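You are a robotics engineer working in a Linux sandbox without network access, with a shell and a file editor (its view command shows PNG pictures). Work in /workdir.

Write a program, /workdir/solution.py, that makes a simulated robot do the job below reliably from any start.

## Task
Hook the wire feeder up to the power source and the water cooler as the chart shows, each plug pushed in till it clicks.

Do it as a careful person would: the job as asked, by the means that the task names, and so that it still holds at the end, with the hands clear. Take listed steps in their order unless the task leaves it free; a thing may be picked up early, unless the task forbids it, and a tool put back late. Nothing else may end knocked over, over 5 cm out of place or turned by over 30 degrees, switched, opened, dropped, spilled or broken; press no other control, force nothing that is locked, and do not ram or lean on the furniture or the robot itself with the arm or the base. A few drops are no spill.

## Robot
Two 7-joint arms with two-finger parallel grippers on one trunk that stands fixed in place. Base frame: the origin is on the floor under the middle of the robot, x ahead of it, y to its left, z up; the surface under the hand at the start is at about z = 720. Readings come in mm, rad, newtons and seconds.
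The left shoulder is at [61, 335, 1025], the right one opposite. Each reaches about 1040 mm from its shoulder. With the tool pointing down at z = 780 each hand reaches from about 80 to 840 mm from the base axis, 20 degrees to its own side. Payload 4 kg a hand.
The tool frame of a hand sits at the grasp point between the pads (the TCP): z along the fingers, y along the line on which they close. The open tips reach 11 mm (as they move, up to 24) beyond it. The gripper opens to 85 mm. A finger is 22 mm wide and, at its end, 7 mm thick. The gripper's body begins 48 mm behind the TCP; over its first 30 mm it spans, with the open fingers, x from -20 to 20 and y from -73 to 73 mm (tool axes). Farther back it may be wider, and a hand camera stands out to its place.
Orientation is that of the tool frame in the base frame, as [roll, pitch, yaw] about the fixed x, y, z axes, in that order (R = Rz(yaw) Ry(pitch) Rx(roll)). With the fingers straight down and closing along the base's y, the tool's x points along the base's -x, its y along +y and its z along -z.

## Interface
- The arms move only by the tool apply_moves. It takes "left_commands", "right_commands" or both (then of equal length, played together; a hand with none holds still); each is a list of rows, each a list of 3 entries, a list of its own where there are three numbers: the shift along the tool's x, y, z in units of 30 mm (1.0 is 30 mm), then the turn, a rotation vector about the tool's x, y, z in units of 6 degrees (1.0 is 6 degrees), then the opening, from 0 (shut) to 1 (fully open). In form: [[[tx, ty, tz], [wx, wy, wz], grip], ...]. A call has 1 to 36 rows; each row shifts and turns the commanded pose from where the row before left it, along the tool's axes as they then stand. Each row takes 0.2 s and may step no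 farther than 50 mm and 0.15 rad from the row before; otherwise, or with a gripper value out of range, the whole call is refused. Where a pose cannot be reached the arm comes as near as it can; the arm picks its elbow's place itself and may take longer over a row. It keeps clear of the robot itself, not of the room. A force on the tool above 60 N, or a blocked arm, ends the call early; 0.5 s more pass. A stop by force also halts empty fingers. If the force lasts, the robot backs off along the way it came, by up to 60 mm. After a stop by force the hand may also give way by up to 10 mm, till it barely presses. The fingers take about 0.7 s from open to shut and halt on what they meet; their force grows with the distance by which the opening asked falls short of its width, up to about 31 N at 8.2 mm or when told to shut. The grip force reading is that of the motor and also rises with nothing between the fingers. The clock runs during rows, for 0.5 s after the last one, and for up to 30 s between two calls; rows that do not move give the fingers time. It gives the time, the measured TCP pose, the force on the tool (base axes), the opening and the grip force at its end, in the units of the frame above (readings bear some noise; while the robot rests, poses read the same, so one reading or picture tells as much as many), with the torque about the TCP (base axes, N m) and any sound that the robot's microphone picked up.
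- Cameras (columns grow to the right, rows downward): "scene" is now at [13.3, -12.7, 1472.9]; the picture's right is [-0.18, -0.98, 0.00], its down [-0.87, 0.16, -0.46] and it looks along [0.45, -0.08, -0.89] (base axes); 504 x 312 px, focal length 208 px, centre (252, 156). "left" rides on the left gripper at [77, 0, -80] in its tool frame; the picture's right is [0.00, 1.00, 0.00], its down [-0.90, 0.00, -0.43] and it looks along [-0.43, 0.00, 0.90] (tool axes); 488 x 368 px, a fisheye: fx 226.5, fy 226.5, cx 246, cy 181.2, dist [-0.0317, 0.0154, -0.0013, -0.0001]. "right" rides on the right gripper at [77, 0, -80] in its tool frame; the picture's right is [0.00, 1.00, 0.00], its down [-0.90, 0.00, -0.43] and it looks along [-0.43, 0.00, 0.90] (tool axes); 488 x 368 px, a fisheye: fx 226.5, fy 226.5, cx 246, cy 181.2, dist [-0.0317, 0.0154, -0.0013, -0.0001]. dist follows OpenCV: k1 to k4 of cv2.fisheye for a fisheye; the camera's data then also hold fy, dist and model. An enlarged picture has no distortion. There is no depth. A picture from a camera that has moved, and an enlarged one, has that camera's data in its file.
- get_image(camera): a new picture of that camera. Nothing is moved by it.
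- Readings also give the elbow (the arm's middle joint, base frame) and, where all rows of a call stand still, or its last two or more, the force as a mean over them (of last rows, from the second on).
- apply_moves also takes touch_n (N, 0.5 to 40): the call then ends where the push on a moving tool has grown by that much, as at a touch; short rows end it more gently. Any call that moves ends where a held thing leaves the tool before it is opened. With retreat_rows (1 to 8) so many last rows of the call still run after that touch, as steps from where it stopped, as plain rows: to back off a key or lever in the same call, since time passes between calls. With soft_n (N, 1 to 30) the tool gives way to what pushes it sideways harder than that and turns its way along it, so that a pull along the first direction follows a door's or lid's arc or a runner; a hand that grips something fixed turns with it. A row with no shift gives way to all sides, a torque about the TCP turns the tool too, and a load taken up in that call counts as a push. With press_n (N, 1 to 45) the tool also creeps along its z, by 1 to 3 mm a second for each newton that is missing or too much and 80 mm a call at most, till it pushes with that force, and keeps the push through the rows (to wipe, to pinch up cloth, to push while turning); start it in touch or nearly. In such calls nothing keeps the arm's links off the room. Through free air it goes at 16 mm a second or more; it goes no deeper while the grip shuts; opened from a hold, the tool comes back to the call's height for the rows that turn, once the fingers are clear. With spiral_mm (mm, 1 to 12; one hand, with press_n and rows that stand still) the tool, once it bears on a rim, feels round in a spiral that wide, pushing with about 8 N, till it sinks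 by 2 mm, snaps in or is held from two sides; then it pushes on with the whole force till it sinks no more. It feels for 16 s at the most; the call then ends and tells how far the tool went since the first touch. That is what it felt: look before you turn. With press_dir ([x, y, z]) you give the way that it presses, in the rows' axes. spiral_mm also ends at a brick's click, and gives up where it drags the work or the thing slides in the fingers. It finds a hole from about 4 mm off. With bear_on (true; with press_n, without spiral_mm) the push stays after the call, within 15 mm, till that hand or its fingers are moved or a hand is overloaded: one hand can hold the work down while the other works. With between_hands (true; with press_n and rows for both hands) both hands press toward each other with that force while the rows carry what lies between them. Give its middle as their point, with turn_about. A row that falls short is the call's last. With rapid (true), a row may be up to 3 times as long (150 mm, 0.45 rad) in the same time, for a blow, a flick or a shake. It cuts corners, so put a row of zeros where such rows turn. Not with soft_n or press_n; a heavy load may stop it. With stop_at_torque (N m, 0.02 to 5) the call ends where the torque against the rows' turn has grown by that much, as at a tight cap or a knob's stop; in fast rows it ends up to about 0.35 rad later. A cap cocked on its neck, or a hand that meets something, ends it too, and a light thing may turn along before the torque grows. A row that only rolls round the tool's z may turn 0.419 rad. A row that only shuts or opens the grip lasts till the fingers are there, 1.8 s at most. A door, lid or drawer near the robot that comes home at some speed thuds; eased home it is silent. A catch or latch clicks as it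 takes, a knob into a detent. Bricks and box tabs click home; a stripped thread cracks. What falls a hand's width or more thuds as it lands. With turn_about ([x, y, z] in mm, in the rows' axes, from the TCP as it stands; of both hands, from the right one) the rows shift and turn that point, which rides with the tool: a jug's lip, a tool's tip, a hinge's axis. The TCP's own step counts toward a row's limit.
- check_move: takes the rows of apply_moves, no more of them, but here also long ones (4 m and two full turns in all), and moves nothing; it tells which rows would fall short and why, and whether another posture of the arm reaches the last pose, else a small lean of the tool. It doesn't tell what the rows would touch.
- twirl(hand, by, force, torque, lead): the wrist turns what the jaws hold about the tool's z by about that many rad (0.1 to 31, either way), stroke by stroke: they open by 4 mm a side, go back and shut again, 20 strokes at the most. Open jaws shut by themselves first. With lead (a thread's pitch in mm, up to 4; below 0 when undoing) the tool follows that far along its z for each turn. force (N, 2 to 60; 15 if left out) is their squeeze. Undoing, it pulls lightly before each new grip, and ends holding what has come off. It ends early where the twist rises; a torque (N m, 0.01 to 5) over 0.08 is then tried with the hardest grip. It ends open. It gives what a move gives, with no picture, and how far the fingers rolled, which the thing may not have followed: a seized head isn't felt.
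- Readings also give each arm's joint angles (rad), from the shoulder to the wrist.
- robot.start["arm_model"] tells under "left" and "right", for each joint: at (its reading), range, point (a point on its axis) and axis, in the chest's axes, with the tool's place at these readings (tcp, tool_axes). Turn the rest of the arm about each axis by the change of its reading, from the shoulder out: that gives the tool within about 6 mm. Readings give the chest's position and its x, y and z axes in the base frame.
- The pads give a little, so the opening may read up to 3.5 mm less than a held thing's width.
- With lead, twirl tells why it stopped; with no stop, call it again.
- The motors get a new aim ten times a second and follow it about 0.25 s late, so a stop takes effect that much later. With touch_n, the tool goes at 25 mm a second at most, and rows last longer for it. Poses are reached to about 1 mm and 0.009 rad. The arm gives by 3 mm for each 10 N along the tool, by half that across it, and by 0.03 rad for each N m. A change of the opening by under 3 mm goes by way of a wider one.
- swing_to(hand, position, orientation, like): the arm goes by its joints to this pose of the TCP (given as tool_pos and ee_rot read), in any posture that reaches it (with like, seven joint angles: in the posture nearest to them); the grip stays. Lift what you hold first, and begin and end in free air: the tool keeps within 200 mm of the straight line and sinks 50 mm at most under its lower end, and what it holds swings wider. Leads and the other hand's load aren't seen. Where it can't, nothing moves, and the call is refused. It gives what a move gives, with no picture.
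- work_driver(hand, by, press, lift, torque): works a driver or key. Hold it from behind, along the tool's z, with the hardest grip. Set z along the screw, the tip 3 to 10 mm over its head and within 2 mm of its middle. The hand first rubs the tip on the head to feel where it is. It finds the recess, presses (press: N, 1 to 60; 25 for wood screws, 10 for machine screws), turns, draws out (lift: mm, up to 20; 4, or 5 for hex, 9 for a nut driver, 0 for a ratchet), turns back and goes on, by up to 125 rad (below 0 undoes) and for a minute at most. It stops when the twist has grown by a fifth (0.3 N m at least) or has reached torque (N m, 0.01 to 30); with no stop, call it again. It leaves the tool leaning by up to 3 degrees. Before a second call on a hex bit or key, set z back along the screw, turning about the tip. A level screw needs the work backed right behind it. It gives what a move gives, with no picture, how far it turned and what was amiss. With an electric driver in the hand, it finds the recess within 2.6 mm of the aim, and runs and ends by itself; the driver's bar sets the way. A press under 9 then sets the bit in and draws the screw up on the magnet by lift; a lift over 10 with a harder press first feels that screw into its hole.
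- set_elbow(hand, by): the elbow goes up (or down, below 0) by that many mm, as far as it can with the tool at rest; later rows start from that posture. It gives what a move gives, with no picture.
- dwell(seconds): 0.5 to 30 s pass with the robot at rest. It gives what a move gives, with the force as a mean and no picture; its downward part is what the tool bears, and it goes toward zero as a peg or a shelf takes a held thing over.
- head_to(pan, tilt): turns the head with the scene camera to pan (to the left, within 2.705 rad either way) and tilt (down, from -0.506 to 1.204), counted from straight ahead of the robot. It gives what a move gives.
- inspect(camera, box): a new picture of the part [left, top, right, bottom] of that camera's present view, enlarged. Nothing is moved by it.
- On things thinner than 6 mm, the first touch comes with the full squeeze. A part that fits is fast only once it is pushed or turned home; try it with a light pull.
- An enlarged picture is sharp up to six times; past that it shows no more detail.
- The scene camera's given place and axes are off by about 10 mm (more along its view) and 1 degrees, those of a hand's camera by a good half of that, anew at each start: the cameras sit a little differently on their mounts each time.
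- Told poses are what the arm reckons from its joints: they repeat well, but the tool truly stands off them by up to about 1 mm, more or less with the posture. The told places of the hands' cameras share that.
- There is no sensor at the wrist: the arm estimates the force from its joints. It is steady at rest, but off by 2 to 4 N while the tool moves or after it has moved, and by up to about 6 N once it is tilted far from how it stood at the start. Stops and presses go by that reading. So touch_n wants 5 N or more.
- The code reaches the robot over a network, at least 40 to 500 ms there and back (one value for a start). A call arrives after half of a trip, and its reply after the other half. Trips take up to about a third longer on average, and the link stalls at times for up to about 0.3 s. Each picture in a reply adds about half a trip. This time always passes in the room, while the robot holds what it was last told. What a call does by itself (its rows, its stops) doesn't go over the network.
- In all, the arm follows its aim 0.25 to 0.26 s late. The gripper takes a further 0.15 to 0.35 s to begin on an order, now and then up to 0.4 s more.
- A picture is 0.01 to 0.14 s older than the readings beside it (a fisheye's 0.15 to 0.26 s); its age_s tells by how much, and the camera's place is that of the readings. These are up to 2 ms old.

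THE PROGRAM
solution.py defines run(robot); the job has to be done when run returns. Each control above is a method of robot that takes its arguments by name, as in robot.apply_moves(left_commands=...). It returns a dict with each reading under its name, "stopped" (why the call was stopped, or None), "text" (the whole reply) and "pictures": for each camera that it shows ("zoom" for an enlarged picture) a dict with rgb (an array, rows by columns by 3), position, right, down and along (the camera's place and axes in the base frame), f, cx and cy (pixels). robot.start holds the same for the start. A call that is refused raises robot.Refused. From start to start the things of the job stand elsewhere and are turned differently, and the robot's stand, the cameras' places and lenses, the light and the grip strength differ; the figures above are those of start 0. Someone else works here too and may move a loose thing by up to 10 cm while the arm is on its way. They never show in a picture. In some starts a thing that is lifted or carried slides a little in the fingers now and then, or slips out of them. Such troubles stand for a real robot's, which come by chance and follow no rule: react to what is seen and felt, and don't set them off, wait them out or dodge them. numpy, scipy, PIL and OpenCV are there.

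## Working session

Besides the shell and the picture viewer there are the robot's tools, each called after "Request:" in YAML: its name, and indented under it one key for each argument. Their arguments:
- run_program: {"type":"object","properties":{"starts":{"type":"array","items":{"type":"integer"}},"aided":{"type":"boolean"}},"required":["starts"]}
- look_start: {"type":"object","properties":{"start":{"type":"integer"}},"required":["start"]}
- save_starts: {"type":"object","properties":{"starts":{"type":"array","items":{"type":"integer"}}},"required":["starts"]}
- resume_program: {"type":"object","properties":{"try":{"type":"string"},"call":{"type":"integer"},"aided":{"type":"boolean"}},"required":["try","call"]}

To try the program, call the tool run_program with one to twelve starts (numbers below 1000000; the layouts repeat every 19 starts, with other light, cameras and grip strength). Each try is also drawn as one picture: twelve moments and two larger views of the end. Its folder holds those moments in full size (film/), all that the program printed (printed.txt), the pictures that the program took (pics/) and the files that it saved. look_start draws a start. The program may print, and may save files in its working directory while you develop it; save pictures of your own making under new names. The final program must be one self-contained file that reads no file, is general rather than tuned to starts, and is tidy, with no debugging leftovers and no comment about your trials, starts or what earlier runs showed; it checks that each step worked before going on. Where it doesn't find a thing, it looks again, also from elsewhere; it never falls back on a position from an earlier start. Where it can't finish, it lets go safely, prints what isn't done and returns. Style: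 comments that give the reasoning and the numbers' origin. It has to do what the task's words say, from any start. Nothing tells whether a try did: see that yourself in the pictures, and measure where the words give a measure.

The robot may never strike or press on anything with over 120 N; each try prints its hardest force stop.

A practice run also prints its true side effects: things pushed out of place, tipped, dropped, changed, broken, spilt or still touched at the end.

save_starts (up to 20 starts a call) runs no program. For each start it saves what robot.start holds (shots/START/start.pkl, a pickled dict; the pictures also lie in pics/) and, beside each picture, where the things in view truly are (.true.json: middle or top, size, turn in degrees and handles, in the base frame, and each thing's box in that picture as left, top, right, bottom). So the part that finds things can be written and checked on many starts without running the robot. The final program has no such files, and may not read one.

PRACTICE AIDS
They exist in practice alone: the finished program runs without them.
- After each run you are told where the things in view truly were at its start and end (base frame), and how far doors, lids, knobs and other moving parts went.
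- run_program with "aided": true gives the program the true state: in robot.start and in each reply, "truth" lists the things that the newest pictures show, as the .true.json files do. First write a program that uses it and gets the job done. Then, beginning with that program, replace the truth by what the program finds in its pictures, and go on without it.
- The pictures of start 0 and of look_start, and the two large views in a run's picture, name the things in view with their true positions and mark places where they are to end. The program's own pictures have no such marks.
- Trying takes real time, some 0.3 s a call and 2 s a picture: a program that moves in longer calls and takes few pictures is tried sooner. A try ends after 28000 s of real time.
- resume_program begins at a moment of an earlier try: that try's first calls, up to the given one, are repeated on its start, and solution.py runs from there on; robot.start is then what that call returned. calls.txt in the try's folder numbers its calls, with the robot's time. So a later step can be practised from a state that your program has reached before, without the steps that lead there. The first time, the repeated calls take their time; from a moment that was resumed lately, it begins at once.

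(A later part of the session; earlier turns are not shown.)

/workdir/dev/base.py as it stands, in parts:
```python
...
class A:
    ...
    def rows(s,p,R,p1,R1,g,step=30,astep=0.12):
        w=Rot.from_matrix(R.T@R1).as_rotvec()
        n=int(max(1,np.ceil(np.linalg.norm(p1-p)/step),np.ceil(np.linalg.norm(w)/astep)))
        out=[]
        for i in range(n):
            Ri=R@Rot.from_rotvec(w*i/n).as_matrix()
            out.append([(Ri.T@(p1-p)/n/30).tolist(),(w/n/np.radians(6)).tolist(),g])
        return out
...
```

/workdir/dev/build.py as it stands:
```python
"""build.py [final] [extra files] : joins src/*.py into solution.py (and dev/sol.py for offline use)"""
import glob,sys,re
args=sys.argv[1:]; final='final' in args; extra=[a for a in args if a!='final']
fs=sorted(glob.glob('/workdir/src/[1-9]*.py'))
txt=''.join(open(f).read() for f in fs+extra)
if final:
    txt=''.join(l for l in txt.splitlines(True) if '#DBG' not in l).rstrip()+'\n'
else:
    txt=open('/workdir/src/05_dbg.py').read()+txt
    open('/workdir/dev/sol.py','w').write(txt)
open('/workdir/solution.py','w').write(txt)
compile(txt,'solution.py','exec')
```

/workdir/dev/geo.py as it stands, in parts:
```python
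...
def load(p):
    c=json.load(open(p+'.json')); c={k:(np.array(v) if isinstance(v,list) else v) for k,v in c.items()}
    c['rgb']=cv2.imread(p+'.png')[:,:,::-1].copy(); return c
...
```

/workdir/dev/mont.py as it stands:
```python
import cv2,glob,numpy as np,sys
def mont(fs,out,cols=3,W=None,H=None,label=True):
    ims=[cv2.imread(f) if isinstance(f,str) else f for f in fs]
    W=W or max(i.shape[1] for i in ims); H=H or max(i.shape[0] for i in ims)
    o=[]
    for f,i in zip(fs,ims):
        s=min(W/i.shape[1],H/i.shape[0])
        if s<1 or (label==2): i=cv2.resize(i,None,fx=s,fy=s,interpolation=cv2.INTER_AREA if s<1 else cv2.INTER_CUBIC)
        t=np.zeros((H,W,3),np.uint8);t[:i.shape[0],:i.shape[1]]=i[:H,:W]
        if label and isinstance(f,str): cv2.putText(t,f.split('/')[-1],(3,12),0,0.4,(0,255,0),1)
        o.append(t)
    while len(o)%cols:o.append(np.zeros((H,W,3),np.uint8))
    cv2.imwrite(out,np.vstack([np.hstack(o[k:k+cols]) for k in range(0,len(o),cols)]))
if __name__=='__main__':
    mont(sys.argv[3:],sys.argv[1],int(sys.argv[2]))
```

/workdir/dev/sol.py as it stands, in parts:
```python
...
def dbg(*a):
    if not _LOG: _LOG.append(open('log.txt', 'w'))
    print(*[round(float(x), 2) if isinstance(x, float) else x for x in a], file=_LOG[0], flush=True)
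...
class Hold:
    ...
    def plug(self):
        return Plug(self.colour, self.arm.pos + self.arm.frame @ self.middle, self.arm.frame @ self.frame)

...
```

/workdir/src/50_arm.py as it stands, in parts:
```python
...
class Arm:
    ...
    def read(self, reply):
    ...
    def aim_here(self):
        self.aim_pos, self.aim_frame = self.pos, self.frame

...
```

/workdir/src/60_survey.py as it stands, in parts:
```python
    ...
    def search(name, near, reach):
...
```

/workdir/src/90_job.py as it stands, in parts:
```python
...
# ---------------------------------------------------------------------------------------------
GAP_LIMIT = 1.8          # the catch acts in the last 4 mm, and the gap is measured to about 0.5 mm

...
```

```bash
cd /workdir; cat > dev/anom.py <<'E'
"""anom.py RUNPREFIX : unusual lines of the logs"""
import sys,glob,re,numpy as np
num=r'-?\d+\.?\d*(?:e-?\d+)?'
for d in sorted(sum([glob.glob(f'/workdir/runs/{a}*') for a in sys.argv[1:]],[])):
    try:L=open(d+'/log.txt').read().split('\n')
    except FileNotFoundError: continue
    out=[];v=0;gaps=[];held=[];spir=0;cur=''
    for l in L:
        s=l.strip();n=[float(x) for x in re.findall(num,s)]
        bad=False
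        if s.startswith('view'):v=int(n[0]);continue
        if s.startswith('connect'):cur=s[8:]
        if s.startswith(('TROUBLE','cable grasp','yield','swing refused')):bad=True
        if s.startswith('held'):
            held.append(n[0]);bad=n[0]<0.6 or np.linalg.norm(n[1:4])>4 or abs(n[4])>9 or (len(n)>5 and (np.linalg.norm(n[6:8])>4 or abs(n[9])>4))
        if s.startswith('gap'):gaps.append(n[0]);bad=abs(n[0])>1.2 or n[1]<0.65
        if s.startswith('close'):bad=n[0]<0.55 or n[1]<0.8
        if s.startswith('grasp'):bad=n[7]>6
        if s.startswith('depth') and s.endswith('False'):bad=True
        if s.startswith('mv'):
            spir+='spiral' in s
            m=re.search(r'F \[(.*?)\]',s);F=np.linalg.norm([float(x) for x in m.group(1).split()])
            tail=s.split('}')[-1] if '}' in s else s.split(' w ')[1][5:]
            bad=F>26 or (tail.strip() not in('','heard: snap') and "'touch_n': 7" not in s and 'spiral' not in s)
        if bad:out.append(f'   v{v} [{cur}] {s[:170]}')
    print(d.split('/')[-1],'held %.2f'%min(held or [0]),len(held),'gaps %.1f..%.1f'%(min(gaps or [0]),max(gaps or [0])),'spirals',spir)
    print(*out,sep='\n',end='\n' if out else '')
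E
python3 dev/anom.py 013
```

```text
013_start38 held 0.82 8 gaps -0.3..1.2 spirals 5
   v74 [blue water cooler] gap wire feeder black 1.23 0.86 ERR [ 0.1 -1.1  0.7  0.3 -1. ]
013_start39 held 0.82 8 gaps -0.2..1.7 spirals 2
   v45 [black power source] gap power source black 1.7 0.86 ERR [-0.6  1.4  0.8 -0.1 -1. ]
   v77 [blue water cooler] gap power source black 1.34 0.86 ERR [-0.2  1.6  0.8 -0.1 -1. ]
013_start40 held 0.82 8 gaps -0.2..2.0 spirals 5
   v39 [black wire feeder] gap wire feeder black 1.28 0.86 ERR [-1.8 -0.2  1.4  0.1 -1. ]
   v57 [red water cooler] gap water cooler red 1.31 0.91 ERR [-2.9 -0.4  0.7  0.2 -0. ]
   v63 [blue wire feeder] gap wire feeder blue 2.0 0.91 ERR [-4.3  1.3  0.6 -0.2 -1. ]
   v63 [blue wire feeder] TROUBLE the blue plug isn't seen home in the wire feeder
   v67 [blue wire feeder] mv 366s r [ 586.3 -129.8  786.6] [-0.2  9.8 -0.1] F [-24.2  -1.6   9.5] w 18.4 {'press_n': 23, 'press_dir': [-0.9845342553507898, 0.006064714086187659, 0.1750871762406339
   v74 [blue water cooler] gap water cooler blue 1.64 0.91 ERR [-2.8  0.9  0.6  0.3 -1. ]
013_start41 held 0.81 8 gaps -0.7..1.5 spirals 4
   v61 [blue wire feeder] grasp [662.44 -22.13 750.49] [-22.52   5.81  14.32] 34.48 7.13 7
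   v63 [blue wire feeder] gap wire feeder blue 1.54 0.91 ERR [ 1.9 -0.3  1.4 -0.1 -2. ]
   v70 [blue water cooler] gap wire feeder blue 1.44 0.91 ERR [ 2.  -0.4  1.4 -0.1 -2. ]
013_start42 held 0.78 8 gaps -0.7..0.8 spirals 2
013_start43 held 0.71 8 gaps -0.7..1.1 spirals 1
013_start47 held 0.82 8 gaps -1.4..1.1 spirals 2
   v75 [blue water cooler] gap wire feeder yellow -1.37 0.89 ERR [1.6 0.1 0.3 0.1 0. ]
013_start48 held 0.79 14 gaps -0.5..2.0 spirals 6
   v33 [yellow power source] held yellow 0.84 [-4.13  1.58  3.  ] 0.25 ERR [-1.4  0.6  2.4  0.4  0.3]
   v49 [black power source] gap power source black 1.31 0.86 ERR [-0.5  1.   3.4 -0.3 -1. ]
   v73 [blue water cooler] held blue 0.91 [ 3.11  2.75 -5.  ] 4.17 ERR [-1.8  2.9  1.7 -0.   0. ]
   v79 [blue water cooler] gap water cooler blue 1.57 0.91 ERR [-1.2  2.7  0.4  0.3 -1. ]
   v83 [blue water cooler] gap power source black 1.99 0.86 ERR [-1.1  1.2  3.4 -0.2 -1. ]
   v95 [black power source] gap power source yellow 1.8 0.89 ERR [-2.1  0.4  2.4  0.   1. ]
013_start49 held 0.78 8 gaps -0.3..1.4 spirals 5
   v63 [blue wire feeder] gap wire feeder blue 1.41 0.91 ERR [-2.   3.5  1.1 -0.1  0. ]
   v70 [blue water cooler] gap wire feeder blue 1.31 0.91 ERR [-1.8  3.2  1.1  0.1 -1. ]
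   v73 [blue water cooler] gap water cooler blue 1.25 0.91 ERR [-0.9  1.9  1.1  0.1 -1. ]
   v77 [blue water cooler] gap power source black 1.22 0.86 ERR [-3.8  0.8 -0.2 -0.1  0. ]
013_start51 held 0.79 8 gaps -0.2..0.2 spirals 3
013_start53 held 0.82 8 gaps -0.1..0.8 spirals 3
013_start55 held 0.79 8 gaps -0.2..1.0 spirals 2
```

```bash
cd /workdir; grep -h "^survey" runs/013*/log.txt | sed 's/array//g; s/\(\.[0-9][0-9]\)[0-9]*/\1/g' | cut -c1-150; grep -v "   found" runs/013_start48/log.txt | awk '/^      view/{v=$2;next} /^      mv/{next} {print v": "$0}' | grep -v "choose\|bench" | cut -c1-120
```

```text
survey left [ 6.03  1.18  9.58 -0.    0.    0.  ] 34 [(([566.13, 254.43, 769.76]), -0.05), (([566.23, -46.09, 769.76]), -0.10)]
survey right [ 0.84  9.59  7.18  0.   -0.01  0.  ] 33 [(([563.35, -47.39, 770.62]), -0.29), (([ 562.59, -346.84,  770.62]), 0.16)]
survey left [-0.96 -4.37  6.94 -0.    0.   -0.01] 33 [(([615.98, 356.17, 769.83]), -0.21), (([616.  ,  56.21, 769.83]), -0.00)]
survey right [ 2.44  1.64 -2.2   0.01 -0.01  0.01] 35 [(([617.76,  55.18, 770.61]), 0.20), (([ 617.83, -245.29,  770.61]), 0.07)]
survey left [ 0.23  2.36  1.94 -0.01  0.    0.  ] 34 [(([614.28, 204.52, 770.44]), -0.03), (([614.46, -95.52, 770.44]), -0.06)]
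survey right [ 1.6  -9.   -8.86  0.   -0.01 -0.01] 34 [(([612.65, -94.21, 770.65]), 0.02), (([ 613.65, -394.74,  770.65]), 0.27)]
survey left [ 2.3  -3.48 -1.6   0.   -0.    0.  ] 37 [(([715.98, 305.99, 770.08]), -0.02), (([716.14,   6.08, 770.08]), 0.04)]
survey right [4.22 1.55 1.38 0.   0.   0.  ] 35 [(([717.36,   4.1 , 770.39]), 0.03), (([ 717.3 , -296.14,  770.39]), 4.58e-05)]
survey left [-0.78  5.51  5.96  0.   -0.01  0.  ] 31 [(([664.3 , 356.06, 769.73]), -0.13), (([664.73,  57.06, 769.73]), 0.08)]
survey right [-2.19  2.02 -1.39  0.   -0.    0.01] 36 [(([667.12,  55.22, 769.97]), 0.12), (([ 667.34, -245.15,  769.97]), 0.05)]
survey left [ 5.07  5.07 -7.83  0.01 -0.    0.  ] 37 [(([663.91, 355.14, 769.98]), -0.08), (([663.74,  55.07, 769.98]), -0.04)]
survey right [-2.58 -3.09 -6.53 -0.02  0.    0.01] 35 [(([663.42,  57.59, 770.03]), 0.09), (([ 663.34, -242.88,  770.03]), -0.08)]
survey left [-1.08  8.77  8.76 -0.   -0.    0.  ] 33 [(([615.32, 253.89, 770.36]), -0.11), (([615.1 , -45.37, 770.36]), -0.04)]
survey right [-5.15 -3.57 -4.33  0.    0.    0.  ] 37 [(([614.28, -47.2 , 770.08]), 0.09), (([ 614.76, -347.26,  770.08]), 0.11)]
survey left [ 3.51  2.86  4.25 -0.    0.    0.01] 31 [(([564.77, 255.46, 772.41]), -0.12), (([564.21, -45.04, 772.41]), -0.17)]
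survey right [-1.9  -6.77  0.89  0.01 -0.   -0.02] 31 [(([563.61, -42.  , 770.47]), 0.33), (([ 565.1 , -342.29,  770.47]), 0.37)]
survey left [ 1.27 -0.82 -0.27 -0.    0.01 -0.  ] 36 [(([562.32, 204.84, 769.81]), -0.07), (([562.7 , -95.17, 769.81]), 0.22)]
survey right [ 7.09  4.55 -0.52 -0.   -0.01 -0.01] 35 [(([564.32, -92.3 , 771.09]), 0.23), (([ 565.18, -392.92,  771.09]), 0.18)]
survey left [-2.91  2.32  6.    0.01  0.01 -0.  ] 31 [(([565.75, 256.12, 769.87]), -0.05), (([565.63, -43.93, 769.87]), 0.02)]
survey right [-0.38  1.05 -7.19 -0.    0.   -0.01] 38 [(([566.54, -45.23, 770.31]), 0.01), (([ 566.62, -345.23,  770.31]), 0.08)]
survey left [-8.01  1.25  0.55  0.    0.01 -0.  ] 36 [(([565.71, 304.5 , 770.1 ]), 0.00), (([565.59,   4.39, 770.1 ]), -0.06)]
survey right [-4.3   5.74 -9.56  0.02 -0.   -0.01] 38 [(([564.71,   3.46, 770.07]), 0.03), (([ 564.98, -296.52,  770.07]), 0.06)]
survey left [ 0.91 -4.09 -4.42  0.   -0.01  0.  ] 36 [(([566.12, 304.93, 769.85]), 0.12), (([567.04,   4.75, 769.85]), 0.15)]
survey right [ 1.78 -2.3  -4.93  0.01  0.01  0.01] 37 [(([564.19,   4.16, 770.23]), 0.03), (([ 564.14, -296.05,  770.23]), 0.03)]
: swung left [-1.34  0.23 -1.35  1.68 -2.92 -1.42 -0.04] 14.6 None
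: swung right [-1.36  0.23 -1.37  1.68 -2.92 -1.41 -0.04] 31.7 None
12: survey left [ 3.51  2.86  4.25 -0.    0.    0.01] 31 [(array([564.77, 255.46, 772.41]), -0.12612149135560513), (arra
21: survey right [-1.9  -6.77  0.89  0.01 -0.   -0.02] 31 [(array([563.61, -42.  , 770.47]), 0.33142577522527333), (arra
24: connect yellow wire feeder
25:    close yellow 0.94 1.0 [514.12  -6.63 730.67] [29.35  0.01] ERR [ 0.3  0.3  0.7 -0.7  0. ]
25:    grasp [506.57 -10.88 747.16] [29.35  5.74 -0.  ] 36.33 0.77 46
26:    held yellow 0.88 [-2.05  1.23  2.28] 0.11 ERR [-1.3  0.2  2.5  0.1  0.5]
27:    held yellow 0.88 [-0.06  0.16  0.23] -0.06 ERR [-1.7  0.8  3.  -0.4 -0.1]
27:    depth 5.59
27:    depth 13.64 True
28:    gap wire feeder yellow 0.31 0.89 ERR [-0.8  0.6  2.4 -0.1  0. ]
31: connect yellow power source
32:    close yellow 0.77 1.0 [487.27 213.83 730.6 ] [ 8.98 -0.22] ERR [ 3.4  0.3 -0.4 -2.  -0.2]
32:    grasp [485.63 213.57 747.16] [8.98 5.73 0.  ] 36.33 0.0 56
33:    held yellow 0.84 [-4.13  1.58  3.  ] 0.25 ERR [-1.4  0.6  2.4  0.4  0.3]
34:    held yellow 0.86 [ 0.22 -0.23  0.58] -0.18 ERR [-1.7  0.4  3.   0.9  0.2]
34:    depth 0.23
34:    depth 13.15 True
35:    gap power source yellow 0.28 0.9 ERR [-0.6  0.9  2.4 -0.   1. ]
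38: connect black wire feeder
39:    close black 0.89 1.0 [380.65 -29.03 731.66] [-17.75   0.08] ERR [1.6 0.5 0.7 0.2 0.1]
39:    grasp [379.15 -28.54 747.2 ] [-17.75   5.81   0.  ] 38.17 0.0 56
40:    held black 0.85 [-2.49  1.31  2.23] 0.1 ERR [-1.5 -0.   2.9 -0.   0.2]
41:    held black 0.86 [-0.2  -0.1  -0.13] -0.05 ERR [-1.9 -0.1  3.  -0.   0.1]
41:    depth -0.26
41:    depth 13.07 True
42:    gap wire feeder black 0.99 0.8 ERR [-1.7  0.4  3.4 -0.1 -1. ]
45: connect black power source
46:    close black 0.89 1.0 [467.98 267.73 735.2 ] [-7.07  3.44] ERR [-0.8  0.6  4.3 -0.1  3.4]
46:    grasp [465.51 268.03 750.62] [-7.07  9.17  0.  ] 38.17 0.0 59
47:    held black 0.79 [-0.4   0.94 -1.33] -3.45 ERR [-1.9  0.3  2.9  0.1  0.3]
48:    held black 0.83 [0.51 0.09 0.21] 0.06 ERR [-1.3  0.1  3.2 -0.2  0.1]
48:    depth -0.58
48:    depth 12.42 True
49:    gap power source black 1.31 0.86 ERR [-0.5  1.   3.4 -0.3 -1. ]
52: connect red wire feeder
53:    close red 0.95 1.0 [ 439.72 -167.15  729.43] [26.16 -0.05] ERR [-1.7  1.8  0.4  0.2 -0.1]
53:    grasp [ 438.12 -167.94  747.21] [26.16  5.73 -0.  ] 34.48 0.0 40
54:    held red 0.88 [0.41 2.83 0.55] -0.04 ERR [-0.6  3.1  0.9 -0.3  0.1]
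55:    held red 0.9 [-0.16  0.03  0.27] 0.03 ERR [-1.3  3.1  0.8  0.2  0.1]
55:    depth 5.69
55:    depth 14.15 True
56:    gap wire feeder red 0.03 0.91 ERR [-1.8  2.5  0.4  0.3 -1. ]
59: connect red water cooler
60:    close red 0.93 1.0 [ 516.72 -308.39  729.58] [-8.78  0.06] ERR [-1.8  3.4 -0.4 -0.8  0.1]
60:    grasp [ 514.95 -308.11  747.22] [-8.78  5.79  0.  ] 34.48 0.0 40
61:    held red 0.89 [0.71 2.21 1.01] -0.14 ERR [-1.1  2.7  1.2  0.4  0. ]
61:    depth 0.08
61:    depth 13.31 True
62:    gap water cooler red -0.45 0.91 ERR [ 0.3  2.8  0.5  0.1 -0. ]
65: connect blue wire feeder
66:    close blue 0.95 1.0 [ 413.88 -103.03  729.82] [9.42 0.12] ERR [-0.9  1.1  0.8  0.4  0.1]
66:    grasp [ 412.12 -103.32  747.23] [9.42 5.85 0.  ] 34.48 0.0 40
67:    held blue 0.9 [-0.28  2.46  0.29] -0.33 ERR [-1.   2.8  1.3 -0.4 -0.4]
67:    depth 1.16
67:    depth 14.38 True
68:    gap wire feeder blue -0.3 0.91 ERR [-0.9  2.9  0.4  0.3 -1. ]
71: connect blue water cooler
72:    close blue 0.94 1.0 [ 460.95 -403.5   735.7 ] [-10.46  -4.57] ERR [-4.2  2.9  6.4  0.5 -4.6]
72:    grasp [ 459.41 -403.21  751.35] [-10.46   5.73  -0.  ] 34.48 0.0 72
73:    held blue 0.91 [ 3.11  2.75 -5.  ] 4.17 ERR [-1.8  2.9  1.7 -0.   0. ]
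74:    held blue 0.91 [ 0.48  0.06 -0.84] 0.25 ERR [-0.4  2.8  1.4  0.4  0. ]
74:    depth -1.03
74:    depth 12.86 True
75:    gap water cooler blue 1.13 0.91 ERR [-0.7  2.7  0.4  0.3 -1. ]
76:    gap wire feeder blue 0.38 0.91 ERR [-1.5  3.1  1.4  0.4 -1. ]
77:    gap wire feeder red -0.25 0.91 ERR [-0.5  2.1  0.4  0.2  0. ]
78:    gap water cooler red 0.89 0.91 ERR [-1.   2.5  0.5  0.2 -0. ]
79:    gap water cooler blue 1.57 0.91 ERR [-1.2  2.7  0.4  0.3 -1. ]
80:    gap wire feeder black 0.85 0.74 ERR [-1.5  0.2  3.4 -0.2 -1. ]
81:    gap wire feeder yellow -0.31 0.89 ERR [-0.2  1.   2.4 -0.1  0. ]
82:    gap power source yellow 0.6 0.89 ERR [-0.9  0.6  2.5  0.1  1. ]
83:    gap power source black 1.99 0.86 ERR [-1.1  1.2  3.4 -0.2 -1. ]
86: connect black power source
87:    close black 0.67 1.0 [547.97 295.69 770.68] [-0.07  4.22] ERR [ 5.1  0.7  1.3 -0.1  3.2]
87:    grasp [538.29 295.7  785.55] [-0.07  9.95  0.  ] 38.17 0.77 46
88:    gap power source black 0.36 0.86 ERR [-0.5  0.6  2.4 -0.3 -1. ]
89:    gap wire feeder blue -0.26 0.91 ERR [-0.9  3.7  1.4  0.4 -1. ]
90:    gap wire feeder red -0.28 0.91 ERR [-0.5  3.1  0.5  0.2  0. ]
91:    gap water cooler red 0.38 0.91 ERR [-0.5  2.5  0.5  0.2 -0. ]
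92:    gap water cooler blue 0.91 0.91 ERR [-0.5  1.7  0.5  0.3 -1. ]
93:    gap wire feeder black 0.25 0.76 ERR [-0.9  0.4  3.4 -0.2 -1. ]
94:    gap wire feeder yellow 0.41 0.89 ERR [-0.9  0.2  2.4 -0.1  0. ]
95:    gap power source yellow 1.8 0.89 ERR [-2.1  0.4  2.4  0.   1. ]
96:    gap power source black 0.73 0.86 ERR [-0.9  1.   2.4 -0.3 -1. ]
```

```bash
cd /workdir; cat > dev/jumps.py <<'E'
"""jumps.py PREFIX: leads that moved before their arm touched anything, from the logged truth"""
import sys,glob,pickle,numpy as np
for d in sorted(sum([glob.glob(f'/workdir/runs/{a}*') for a in sys.argv[1:]],[])):
    L=open(d+'/log.txt').read().split('\n');cur={};c=None
    for l in L:
        s=l.strip()
        if s.startswith('connect'):c=s.split()[1]
        if s.startswith('view'):cur[int(s.split()[1])]=c
    last={};out=[]
    with open(d+'/views.pkl','rb') as f:
        while True:
            try:v=pickle.load(f)
            except EOFError:break
            for col in('black','yellow','red','blue'):
                P=np.array([t['centre'] for t in v['truth'] if t['name'].startswith(col)])
                if len(P)==2:
                    if col in last:
                        n0,Q=last[col];j=min(np.linalg.norm(P-Q,axis=1).max(),np.linalg.norm(P[::-1]-Q,axis=1).max())
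                        if j>8 and col not in [cur[k] for k in range(n0,v['num']+1)]:out.append(f"{col} {j:.0f}mm v{n0}-{v['num']} ({cur[v['num']]})")
                    last[col]=(v['num'],P)
    print(d.split('/')[-1],out)
E
python3 dev/jumps.py 013 012 011
```

```text
011_start14 ['black 63mm v15-16 (yellow)', 'black 34mm v16-17 (yellow)', 'black 119mm v20-21 (yellow)']
011_start6 []
011_start7 ['red 56mm v44-45 (black)']
011_start8 []
012_start12 []
012_start14 ['black 59mm v16-17 (yellow)', 'black 39mm v17-18 (yellow)', 'black 120mm v22-23 (yellow)', 'black 79mm v23-24 (yellow)', 'black 39mm v30-31 (yellow)', 'black 38mm v33-34 (yellow)']
012_start15 []
012_start3 []
013_start38 []
013_start39 []
013_start40 []
013_start41 []
013_start42 []
013_start43 []
013_start47 []
013_start48 []
013_start49 []
013_start51 []
013_start53 []
013_start55 []
```

```bash
cd /workdir; ls runs/013_start38/film runs/013_start38/pics | head -30 | tr '\n' ' '; cat > dev/m_chart.py <<'E'
from ut import *
import json,glob
ims=[]
for s in range(19):
    st=pickle.load(open(f'shots/{s}/start.pkl','rb'))
    print(s,[ (k,p['rgb'].shape) for k,p in st['pictures'].items()][:1],end=' ')
E
python3 - <<'E'
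import cv2,glob
for f in sorted(glob.glob('/workdir/runs/013_start38/film/*'))[-3:]: print(f,cv2.imread(f).shape)
E
```

```text
runs/013_start38/film: 00_0s.png 01_33s.png 02_56s.png 03_75s.png 04_92s.png 05_124s.png 06_147s.png 07_187s.png 08_225s.png 09_272s.png 10_344s.png 11_393s.png  runs/013_start38/pics: 000_left.json 000_left.png 000_right.json 000_right.png 000_scene.json 000_scene.png 010_scene.json 010_scene.png 011_zoom.json 011_zoom.png 012_zoom.json 012_zoom.png 013_zoom.json 013_zoom.png 015_left.json /workdir/runs/013_start38/film/09_272s.png (400, 640, 3)
/workdir/runs/013_start38/film/10_344s.png (400, 640, 3)
/workdir/runs/013_start38/film/11_393s.png (400, 640, 3)
```

```bash
cd /workdir; cat > dev/m_chart.py <<'E'
from ut import *
import glob,json
from PIL import Image
seen={}
for d in sorted(glob.glob('runs/01[0-3]_start*')+glob.glob('runs/00[89]_start*')):
    s=int(d.split('start')[1]);seen[s%19]=d
ims=[]
for k in sorted(seen):
    d=seen[k]
    f=sorted(glob.glob(d+'/film/*'))[1];im=cv2.imread(f)
    im=cv2.resize(im[70:220,230:410],None,fx=2,fy=2,interpolation=cv2.INTER_CUBIC).copy();cv2.putText(im,str(k),(3,14),0,0.5,(255,255,0),1);ims.append(im)
print(sorted(seen))
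mont(ims,'v/a.png',5,360,300)
E
python3 dev/m_chart.py
```

```text
[0, 1, 2, 3, 4, 5, 6, 7, 8, 9, 10, 11, 12, 13, 14, 15, 16, 17, 18]
```

View /workdir/v/a.png

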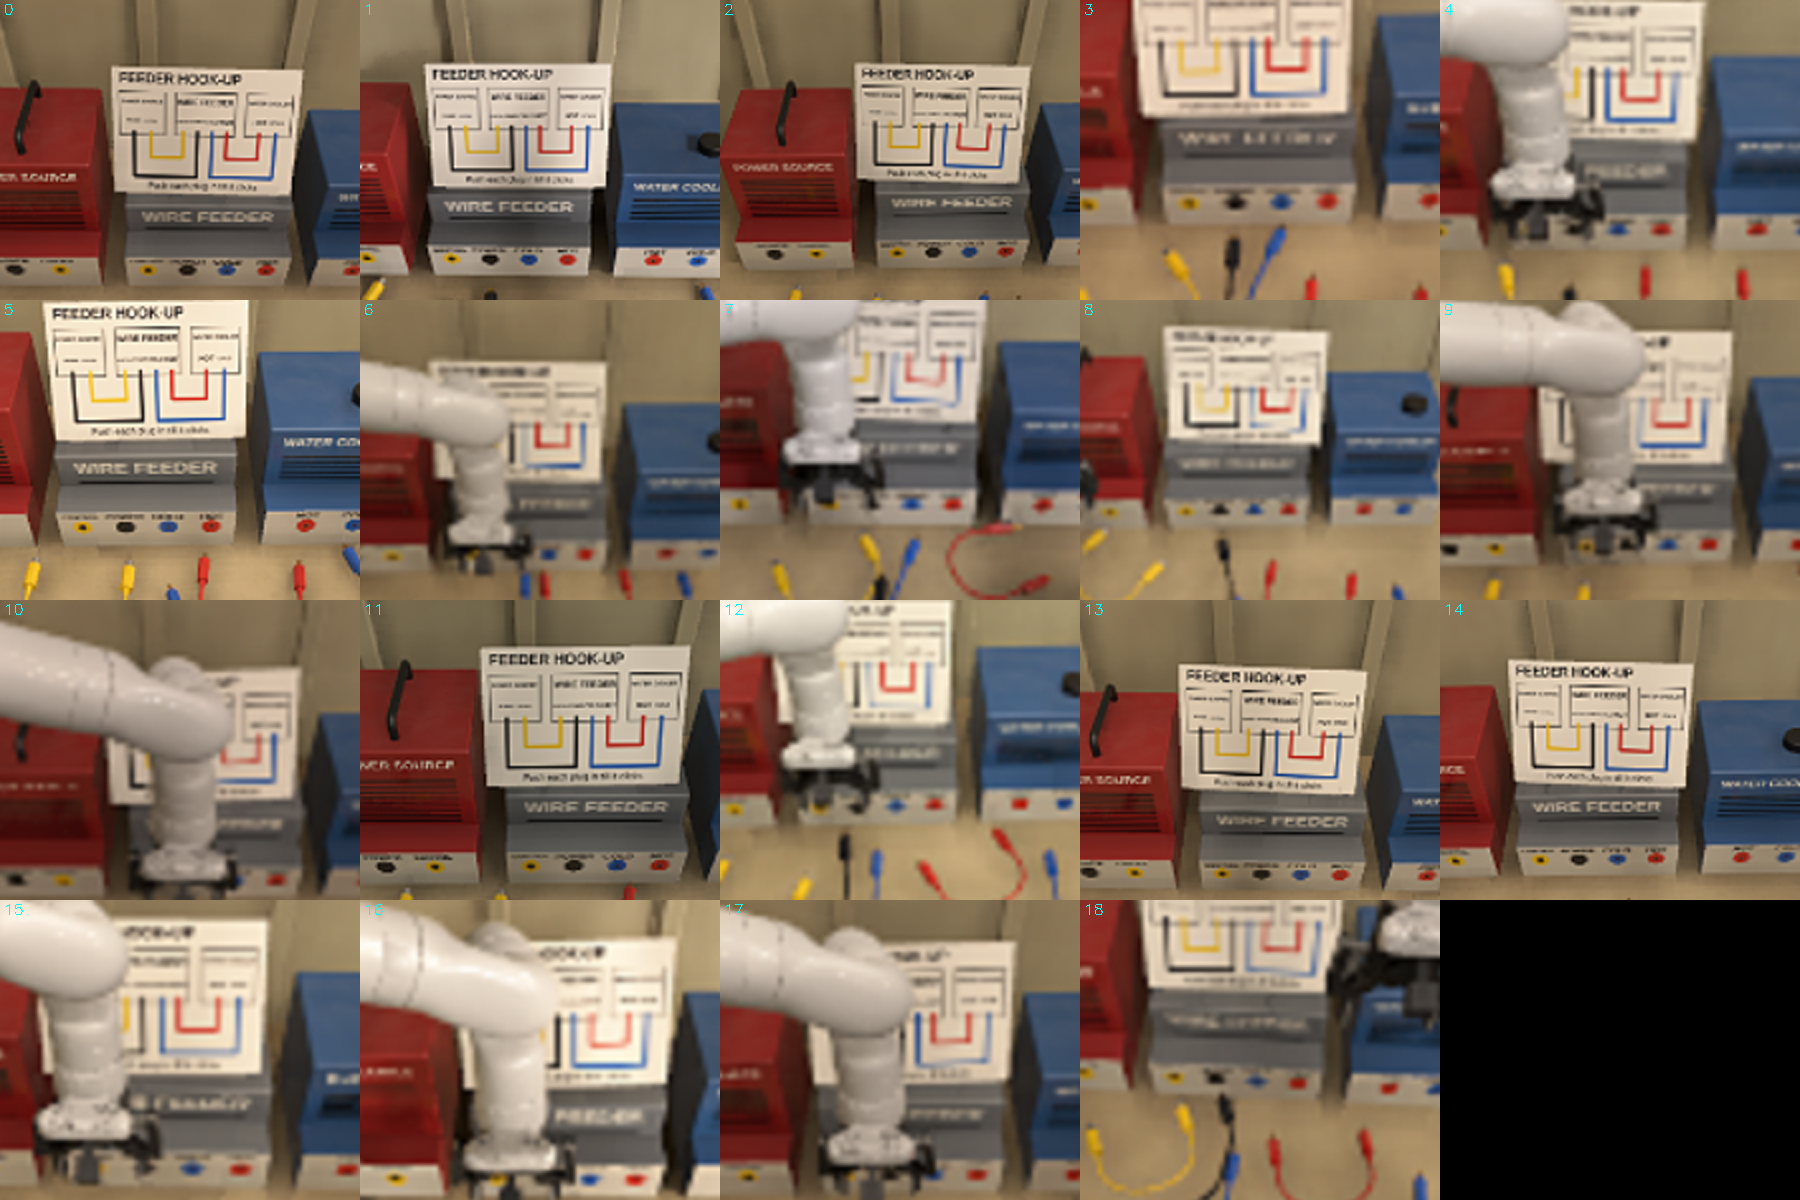

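```bash
cd /workdir; python3 - <<'E'
f='src/90_job.py';s=open(f).read()
s=s.replace("GAP_LIMIT = 1.8          # the catch acts in the last 4 mm, and the gap is measured to about 0.5 mm",
"GAP_LIMIT = 2.8          # the catch acts in the last 4 mm; a plug that is home but droops reads up to 2")
open(f,'w').write(s)
E
cat > dev/inject.py <<'E'


# ---- development only: faults for testing the recovery ----
_rng = [None]
def _r(arm):
    if _rng[0] is None: _rng[0] = np.random.default_rng(int(abs(arm.mount[0]) * 1e6) % 100000)
    return _rng[0]
_carry, _take = carry, take
def carry(bench, hold, machine):
    arm = hold.arm; r = _r(arm); u = r.random()
    if u > 0.45: return _carry(bench, hold, machine)
    play = arm.play
    def faulty(rows, **o):
        arm.play = play
        k = int(r.integers(max(2, len(rows) // 4), len(rows) + 1))
        play(rows[:k], **o)
        w = arm.width
        dbg('TROUBLE injected', 'drop' if u < 0.25 else 'slide', k, len(rows))
        if u < 0.25:
            play([[[0, 0, 0], [0, 0, 0], (w + 20) / 85]] * 4)
        else:
            play([[[0, 0, 0], [0, 0, 0], (w + 0.3) / 85]] * 2 + [[[r.uniform(-.25, .25), 0, -0.1], [0, r.uniform(-1, 1), 0], (w + 0.3) / 85]])
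            arm.aim_here()
        out = play([[[0, 0, 0], [0, 0, 0], 0.0]])
        return play(rows[k:], **o) if rows[k:] else out
    arm.play = faulty
    try: _carry(bench, hold, machine)
    finally: arm.play = play
def take(bench, plug, choice):
    r = _r(bench.arm)
    if r.random() < 0.15 and plug in bench.loose:
        a, d = r.uniform(0, 6.28), r.uniform(10, 80)
        shift = np.array([np.cos(a), np.sin(a), 0]) * d
        dbg('TROUBLE injected stale', shift)
        plug.middle = plug.middle + shift
        bench.views = [v for v in bench.views]
        import copy
        for i, v in enumerate(bench.views):
            v = bench.views[i] = copy.copy(v); v.pos = v.pos + shift; v.tool_pos = v.tool_pos + shift
    return _take(bench, plug, choice)
E
python3 dev/build.py dev/inject.py
```

```text
(no output)
```

Request:
run_program:
  starts: [44,45,46,50,52,54]
  aided: true

```text
start 44: the program ran to its end; ended at 1315 s after 576 calls; force stops 0; side effects: none; picture: runs/014_start44/film.png
truly, at the start (base frame, mm): black power lead middle [345.0, 167.0, 725.0]; black power lead plug middle [465.0, 327.0, 731.0], turned -87.0 degrees; black power lead plug middle [484.0, 23.0, 731.0], turned -87.0 degrees; yellow control lead middle [396.0, 202.0, 724.0]; yellow control lead plug middle [504.0, 234.0, 730.0], turned -117.0 degrees; yellow control lead plug middle [434.0, 96.0, 730.0], turned -117.0 degrees; blue hose middle [443.0, -145.0, 724.0]; blue hose plug middle [572.0, -290.0, 729.0], turned -91.0 degrees; blue hose plug middle [576.0, 15.0, 729.0], turned -90.0 degrees; red hose middle [497.0, -102.0, 725.0]; red hose plug middle [583.0, -176.0, 729.0], turned -87.0 degrees; red hose plug middle [574.0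, -21.0, 729.0], turned -87.0 degrees; hook-up chart middle [781.0, 23.0, 960.0], turned -93.0 degrees
truly, at the end (base frame, mm): black power lead middle [467.0, 192.0, 748.0]; black power lead plug middle [594.0, 345.0, 770.0], turned -90.0 degrees; black power lead plug middle [594.0, 40.0, 770.0], turned -90.0 degrees; yellow control lead middle [512.0, 187.0, 766.0]; yellow control lead plug middle [594.0, 265.0, 771.0], turned -90.0 degrees; yellow control lead plug middle [594.0, 110.0, 770.0], turned -90.0 degrees; blue hose middle [466.0, -191.0, 743.0]; blue hose plug middle [594.0, -335.0, 770.0], turned -90.0 degrees; blue hose plug middle [594.0, -30.0, 770.0], turned -90.0 degrees; red hose middle [512.0, -178.0, 765.0]; red hose plug middle [594.0, -255.0, 770.0], turned -90.0 degrees; red hose plug middle [594.0, -100.0, 770.0], turned -89.0 degrees
Setback: the black plug is no longer in the fingers.
Setback: the black plug is no longer in the fingers.
Setback: the left hand was stopped on its way: stopped in row 2 (left hand): the held thing left the tool; the commanded pose is now the measured one.
Setback: the black plug is no longer in the fingers.
Setback: the black plug sits too badly in the fingers.
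Setback: the blue plug is no longer in the fingers.
Setback: the blue plug is no longer in the fingers.
Setback: the blue plug is no longer in the fingers.
Setback: the blue plug is no longer in the fingers.
Setback: the blue plug isn't where it was seen.
Setback: the blue plug is no longer in the fingers.
Setback: the blue plug is no longer in the fingers.
Setback: the blue plug is no longer in the fingers.
Setback: the blue plug is no longer in the fingers.
Setback: there's no room to grip the blue plug.
Setback: there's no room to grip the blue plug.
All eight plugs are clicked in.

start 45: the program ran to its end; ended at 1001 s after 468 calls; force stops 0; side effects: none; picture: runs/014_start45/film.png
truly, at the start (base frame, mm): black power lead middle [440.0, 181.0, 725.0]; black power lead plug middle [579.0, 325.0, 731.0], turned -93.0 degrees; black power lead plug middle [561.0, 21.0, 731.0], turned -93.0 degrees; yellow control lead middle [541.0, 86.0, 724.0]; yellow control lead plug middle [587.0, 184.0, 730.0], turned -65.0 degrees; yellow control lead plug middle [651.0, 43.0, 730.0], turned -65.0 degrees; blue hose middle [469.0, -130.0, 724.0]; blue hose plug middle [542.0, -310.0, 729.0], turned -106.0 degrees; blue hose plug middle [645.0, -29.0, 729.0], turned -108.0 degrees; red hose middle [613.0, -128.0, 725.0]; red hose plug middle [578.0, -229.0, 729.0], turned -155.0 degrees; red hose plug middle [701.0, -186.0, 729.0], turned -170.0 degrees
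truly, at the end (base frame, mm): black power lead middle [567.0, 192.0, 746.0]; black power lead plug middle [694.0, 345.0, 770.0], turned -90.0 degrees; black power lead plug middle [694.0, 40.0, 769.0], turned -89.0 degrees; yellow control lead middle [612.0, 195.0, 763.0]; yellow control lead plug middle [694.0, 265.0, 770.0], turned -90.0 degrees; yellow control lead plug middle [694.0, 110.0, 770.0], turned -90.0 degrees; blue hose middle [568.0, -183.0, 743.0]; blue hose plug middle [695.0, -335.0, 770.0], turned -90.0 degrees; blue hose plug middle [695.0, -30.0, 770.0], turned -90.0 degrees; red hose middle [615.0, -173.0, 774.0]; red hose plug middle [694.0, -254.0, 770.0], turned -91.0 degrees; red hose plug middle [694.0, -99.0, 769.0], turned -91.0 degrees
Setback: the yellow plug is no longer in the fingers.
Setback: the yellow plug is no longer in the fingers.
Setback: the black plug is no longer in the fingers.
Setback: the fingers met something 4 mm short of the grip.
Setback: the fingers met something 3 mm short of the grip.
Setback: the fingers met something 4 mm short of the grip.
Setback: the blue plug isn't where it was seen.
Setback: the blue plug isn't where it was seen.
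Setback: the blue plug isn't where it was seen.
Setback: the right hand was stopped on its way: stopped in row 18 (right hand): the force on the tool changed by as much as was asked; the commanded pose now lies on the row's line, as far along as the tool got.
All eight plugs are clicked in.

start 46: the program ran to its end; ended at 663 s after 374 calls; force stops 0; side effects: none; picture: runs/014_start46/film.png
truly, at the start (base frame, mm): black power lead middle [481.0, 207.0, 725.0]; black power lead plug middle [573.0, 381.0, 731.0], turned -76.0 degrees; black power lead plug middle [645.0, 85.0, 731.0], turned -76.0 degrees; yellow control lead middle [560.0, 325.0, 724.0]; yellow control lead plug middle [674.0, 349.0, 730.0], turned -123.0 degrees; yellow control lead plug middle [589.0, 219.0, 730.0], turned -123.0 degrees; blue hose middle [384.0, -108.0, 714.0]; blue hose plug middle [523.0, -250.0, 730.0], turned -85.0 degrees; blue hose plug middle [501.0, 52.0, 730.0], turned -87.0 degrees; red hose middle [491.0, -72.0, 725.0]; red hose plug middle [555.0, -164.0, 729.0], turned -102.0 degrees; red hose plug middle [587.0, -13.0, 729.0], turned -102.0 degrees; hook-up chart middle [876.0, 33.0, 960.0], turned -95.0 degrees
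truly, at the end (base frame, mm): black power lead middle [567.0, 246.0, 747.0]; black power lead plug middle [694.0, 395.0, 770.0], turned -90.0 degrees; black power lead plug middle [694.0, 90.0, 769.0], turned -89.0 degrees; yellow control lead middle [612.0, 233.0, 764.0]; yellow control lead plug middle [694.0, 315.0, 771.0], turned -90.0 degrees; yellow control lead plug middle [694.0, 160.0, 770.0], turned -90.0 degrees; blue hose middle [568.0, -132.0, 744.0]; blue hose plug middle [694.0, -285.0, 770.0], turned -90.0 degrees; blue hose plug middle [694.0, 20.0, 770.0], turned -90.0 degrees; red hose middle [612.0, -127.0, 765.0]; red hose plug middle [694.0, -205.0, 770.0], turned -90.0 degrees; red hose plug middle [694.0, -50.0, 770.0], turned -90.0 degrees
Setback: the black plug isn't where it was seen.
Setback: the left hand was stopped on its way: stopped in row 2 (left hand): the held thing left the tool; the commanded pose is now the measured one.
Setback: the black plug is no longer in the fingers.
Setback: the black plug isn't where it was seen.
Setback: the black plug is no longer in the fingers.
Setback: the black plug is no longer in the fingers.
Setback: the red plug is no longer in the fingers.
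Setback: the red plug is no longer in the fingers.
All eight plugs are clicked in.

start 50: the program ran to its end; ended at 718 s after 401 calls; force stops 0; side effects: none; picture: runs/014_start50/film.png
truly, at the start (base frame, mm): black power lead middle [518.0, 257.0, 727.0]; black power lead plug middle [641.0, 418.0, 731.0], turned -86.0 degrees; black power lead plug middle [653.0, 114.0, 731.0], turned -86.0 degrees; yellow control lead middle [503.0, 281.0, 724.0]; yellow control lead plug middle [604.0, 332.0, 730.0], turned -107.0 degrees; yellow control lead plug middle [561.0, 183.0, 730.0], turned -107.0 degrees; blue hose middle [482.0, -93.0, 724.0]; blue hose plug middle [609.0, -248.0, 729.0], turned -91.0 degrees; blue hose plug middle [615.0, 57.0, 729.0], turned -91.0 degrees; red hose middle [556.0, -139.0, 725.0]; red hose plug middle [664.0, -170.0, 729.0], turned -62.0 degrees; red hose plug middle [593.0, -33.0, 729.0], turned -63.0 degrees; hook-up chart middle [890.0, 72.0, 960.0], turned -93.0 degrees
truly, at the end (base frame, mm): black power lead middle [567.0, 243.0, 745.0]; black power lead plug middle [694.0, 396.0, 769.0], turned -91.0 degrees; black power lead plug middle [694.0, 90.0, 769.0], turned -90.0 degrees; yellow control lead middle [612.0, 238.0, 766.0]; yellow control lead plug middle [694.0, 315.0, 771.0], turned -90.0 degrees; yellow control lead plug middle [694.0, 160.0, 770.0], turned -90.0 degrees; blue hose middle [568.0, -132.0, 744.0]; blue hose plug middle [695.0, -285.0, 770.0], turned -90.0 degrees; blue hose plug middle [694.0, 20.0, 770.0], turned -90.0 degrees; red hose middle [612.0, -126.0, 766.0]; red hose plug middle [694.0, -205.0, 769.0], turned -89.0 degrees; red hose plug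 middle [694.0, -50.0, 770.0], turned -90.0 degrees
Setback: the yellow plug isn't where it was seen.
Setback: the yellow plug isn't where it was seen.
Setback: the yellow plug is no longer in the fingers.
Setback: the yellow plug isn't where it was seen.
Setback: the yellow plug isn't where it was seen.
Setback: the yellow plug isn't where it was seen.
Setback: the red plug is no longer in the fingers.
Setback: the right hand was stopped on its way: stopped in row 2 (right hand): the held thing left the tool; the commanded pose is now the measured one.
Setback: the red plug is no longer in the fingers.
All eight plugs are clicked in.

start 52: the program ran to its end; ended at 1787 s after 907 calls; force stops 0; side effects: none; picture: runs/014_start52/film.png
truly, at the start (base frame, mm): black power lead middle [351.0, 236.0, 727.0]; black power lead plug middle [484.0, 396.0, 731.0], turned -87.0 degrees; black power lead plug middle [476.0, 90.0, 731.0], turned -85.0 degrees; yellow control lead middle [335.0, 141.0, 724.0]; yellow control lead plug middle [432.0, 197.0, 730.0], turned -103.0 degrees; yellow control lead plug middle [398.0, 45.0, 730.0], turned -106.0 degrees; blue hose middle [378.0, -137.0, 724.0]; blue hose plug middle [496.0, -300.0, 729.0], turned -95.0 degrees; blue hose plug middle [520.0, 4.0, 729.0], turned -95.0 degrees; red hose middle [409.0, -157.0, 725.0]; red hose plug middle [495.0, -230.0, 729.0], turned -87.0 degrees; red hose plug middle [487.0, -75.0, 729.0], turned -87.0 degrees; hook-up chart middle [770.0, 45.0, 960.0], turned -94.0 degrees
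truly, at the end (base frame, mm): black power lead middle [488.0, 274.0, 739.0]; black power lead plug middle [594.0, 90.0, 770.0], turned 90.0 degrees; black power lead plug middle [579.0, 423.0, 732.0], turned 80.0 degrees; yellow control lead middle [514.0, 232.0, 751.0]; yellow control lead plug middle [594.0, 314.0, 770.0], turned -88.0 degrees; yellow control lead plug middle [594.0, 160.0, 769.0], turned -91.0 degrees; blue hose middle [468.0, -133.0, 743.0]; blue hose plug middle [594.0, -285.0, 770.0], turned -90.0 degrees; blue hose plug middle [594.0, 20.0, 769.0], turned -90.0 degrees; red hose middle [512.0, -127.0, 765.0]; red hose plug middle [594.0, -205.0, 770.0], turned -90.0 degrees; red hose plug middle [594.0, -50.0, 770.0], turned -90.0 degrees
Setback: the yellow plug is no longer in the fingers.
Setback: the yellow plug isn't where it was seen.
Setback: a black plug isn't seen.
Setback: a black plug isn't seen.
Setback: the black plug is no longer in the fingers.
Setback: a black plug isn't seen.
Setback: the red plug is no longer in the fingers.
Setback: the red plug isn't where it was seen.
Setback: the red plug is no longer in the fingers.
Setback: the red plug is no longer in the fingers.
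Setback: the red plug is no longer in the fingers.
Setback: the red plug isn't where it was seen.
Setback: the red plug is no longer in the fingers.
Setback: the red plug is no longer in the fingers.
Setback: the red plug is no longer in the fingers.
Setback: the blue plug is no longer in the fingers.
Setback: the black plug is no longer in the fingers.
Setback: the black plug is no longer in the fingers.
Setback: the black plug is no longer in the fingers.
Setback: the black plug is no longer in the fingers.
Setback: neither the black plug nor its cable can be gripped.
Not plugged in: black at the power source.

start 54: the program ran to its end; ended at 658 s after 357 calls; force stops 0; side effects: none; picture: runs/014_start54/film.png
truly, at the start (base frame, mm): black power lead middle [346.0, 155.0, 725.0]; black power lead plug middle [512.0, 266.0, 731.0], turned -106.0 degrees; black power lead plug middle [429.0, -27.0, 731.0], turned -106.0 degrees; yellow control lead middle [396.0, 123.0, 724.0]; yellow control lead plug middle [489.0, 188.0, 730.0], turned -98.0 degrees; yellow control lead plug middle [466.0, 34.0, 730.0], turned -98.0 degrees; blue hose middle [292.0, -274.0, 724.0]; blue hose plug middle [451.0, -395.0, 729.0], turned -78.0 degrees; blue hose plug middle [386.0, -97.0, 729.0], turned -78.0 degrees; red hose middle [335.0, -232.0, 725.0]; red hose plug middle [417.0, -309.0, 729.0], turned -90.0 degrees; red hose plug middle [416.0, -154.0, 729.0], turned -90.0 degrees; hook-up chart middle [730.0, -40.0, 960.0], turned -87.0 degrees
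truly, at the end (base frame, mm): black power lead middle [418.0, 143.0, 744.0]; black power lead plug middle [544.0, 295.0, 769.0], turned -90.0 degrees; black power lead plug middle [544.0, -10.0, 770.0], turned -90.0 degrees; yellow control lead middle [462.0, 137.0, 766.0]; yellow control lead plug middle [544.0, 215.0, 771.0], turned -90.0 degrees; yellow control lead plug middle [544.0, 60.0, 770.0], turned -90.0 degrees; blue hose middle [418.0, -233.0, 744.0]; blue hose plug middle [545.0, -385.0, 770.0], turned -90.0 degrees; blue hose plug middle [544.0, -80.0, 769.0], turned -90.0 degrees; red hose middle [462.0, -226.0, 764.0]; red hose plug middle [544.0, -305.0, 770.0], turned -90.0 degrees; red hose plug middle [544.0, -149.0, 770.0], turned -91.0 degrees
Setback: the yellow plug is no longer in the fingers.
Setback: the black plug is no longer in the fingers.
Setback: the red plug is no longer in the fingers.
Setback: the red plug is no longer in the fingers.
Setback: the red plug is no longer in the fingers.
Setback: the blue plug is no longer in the fingers.
Setback: there's no room to grip the blue plug.
Setback: the blue plug is no longer in the fingers.
All eight plugs are clicked in.
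```

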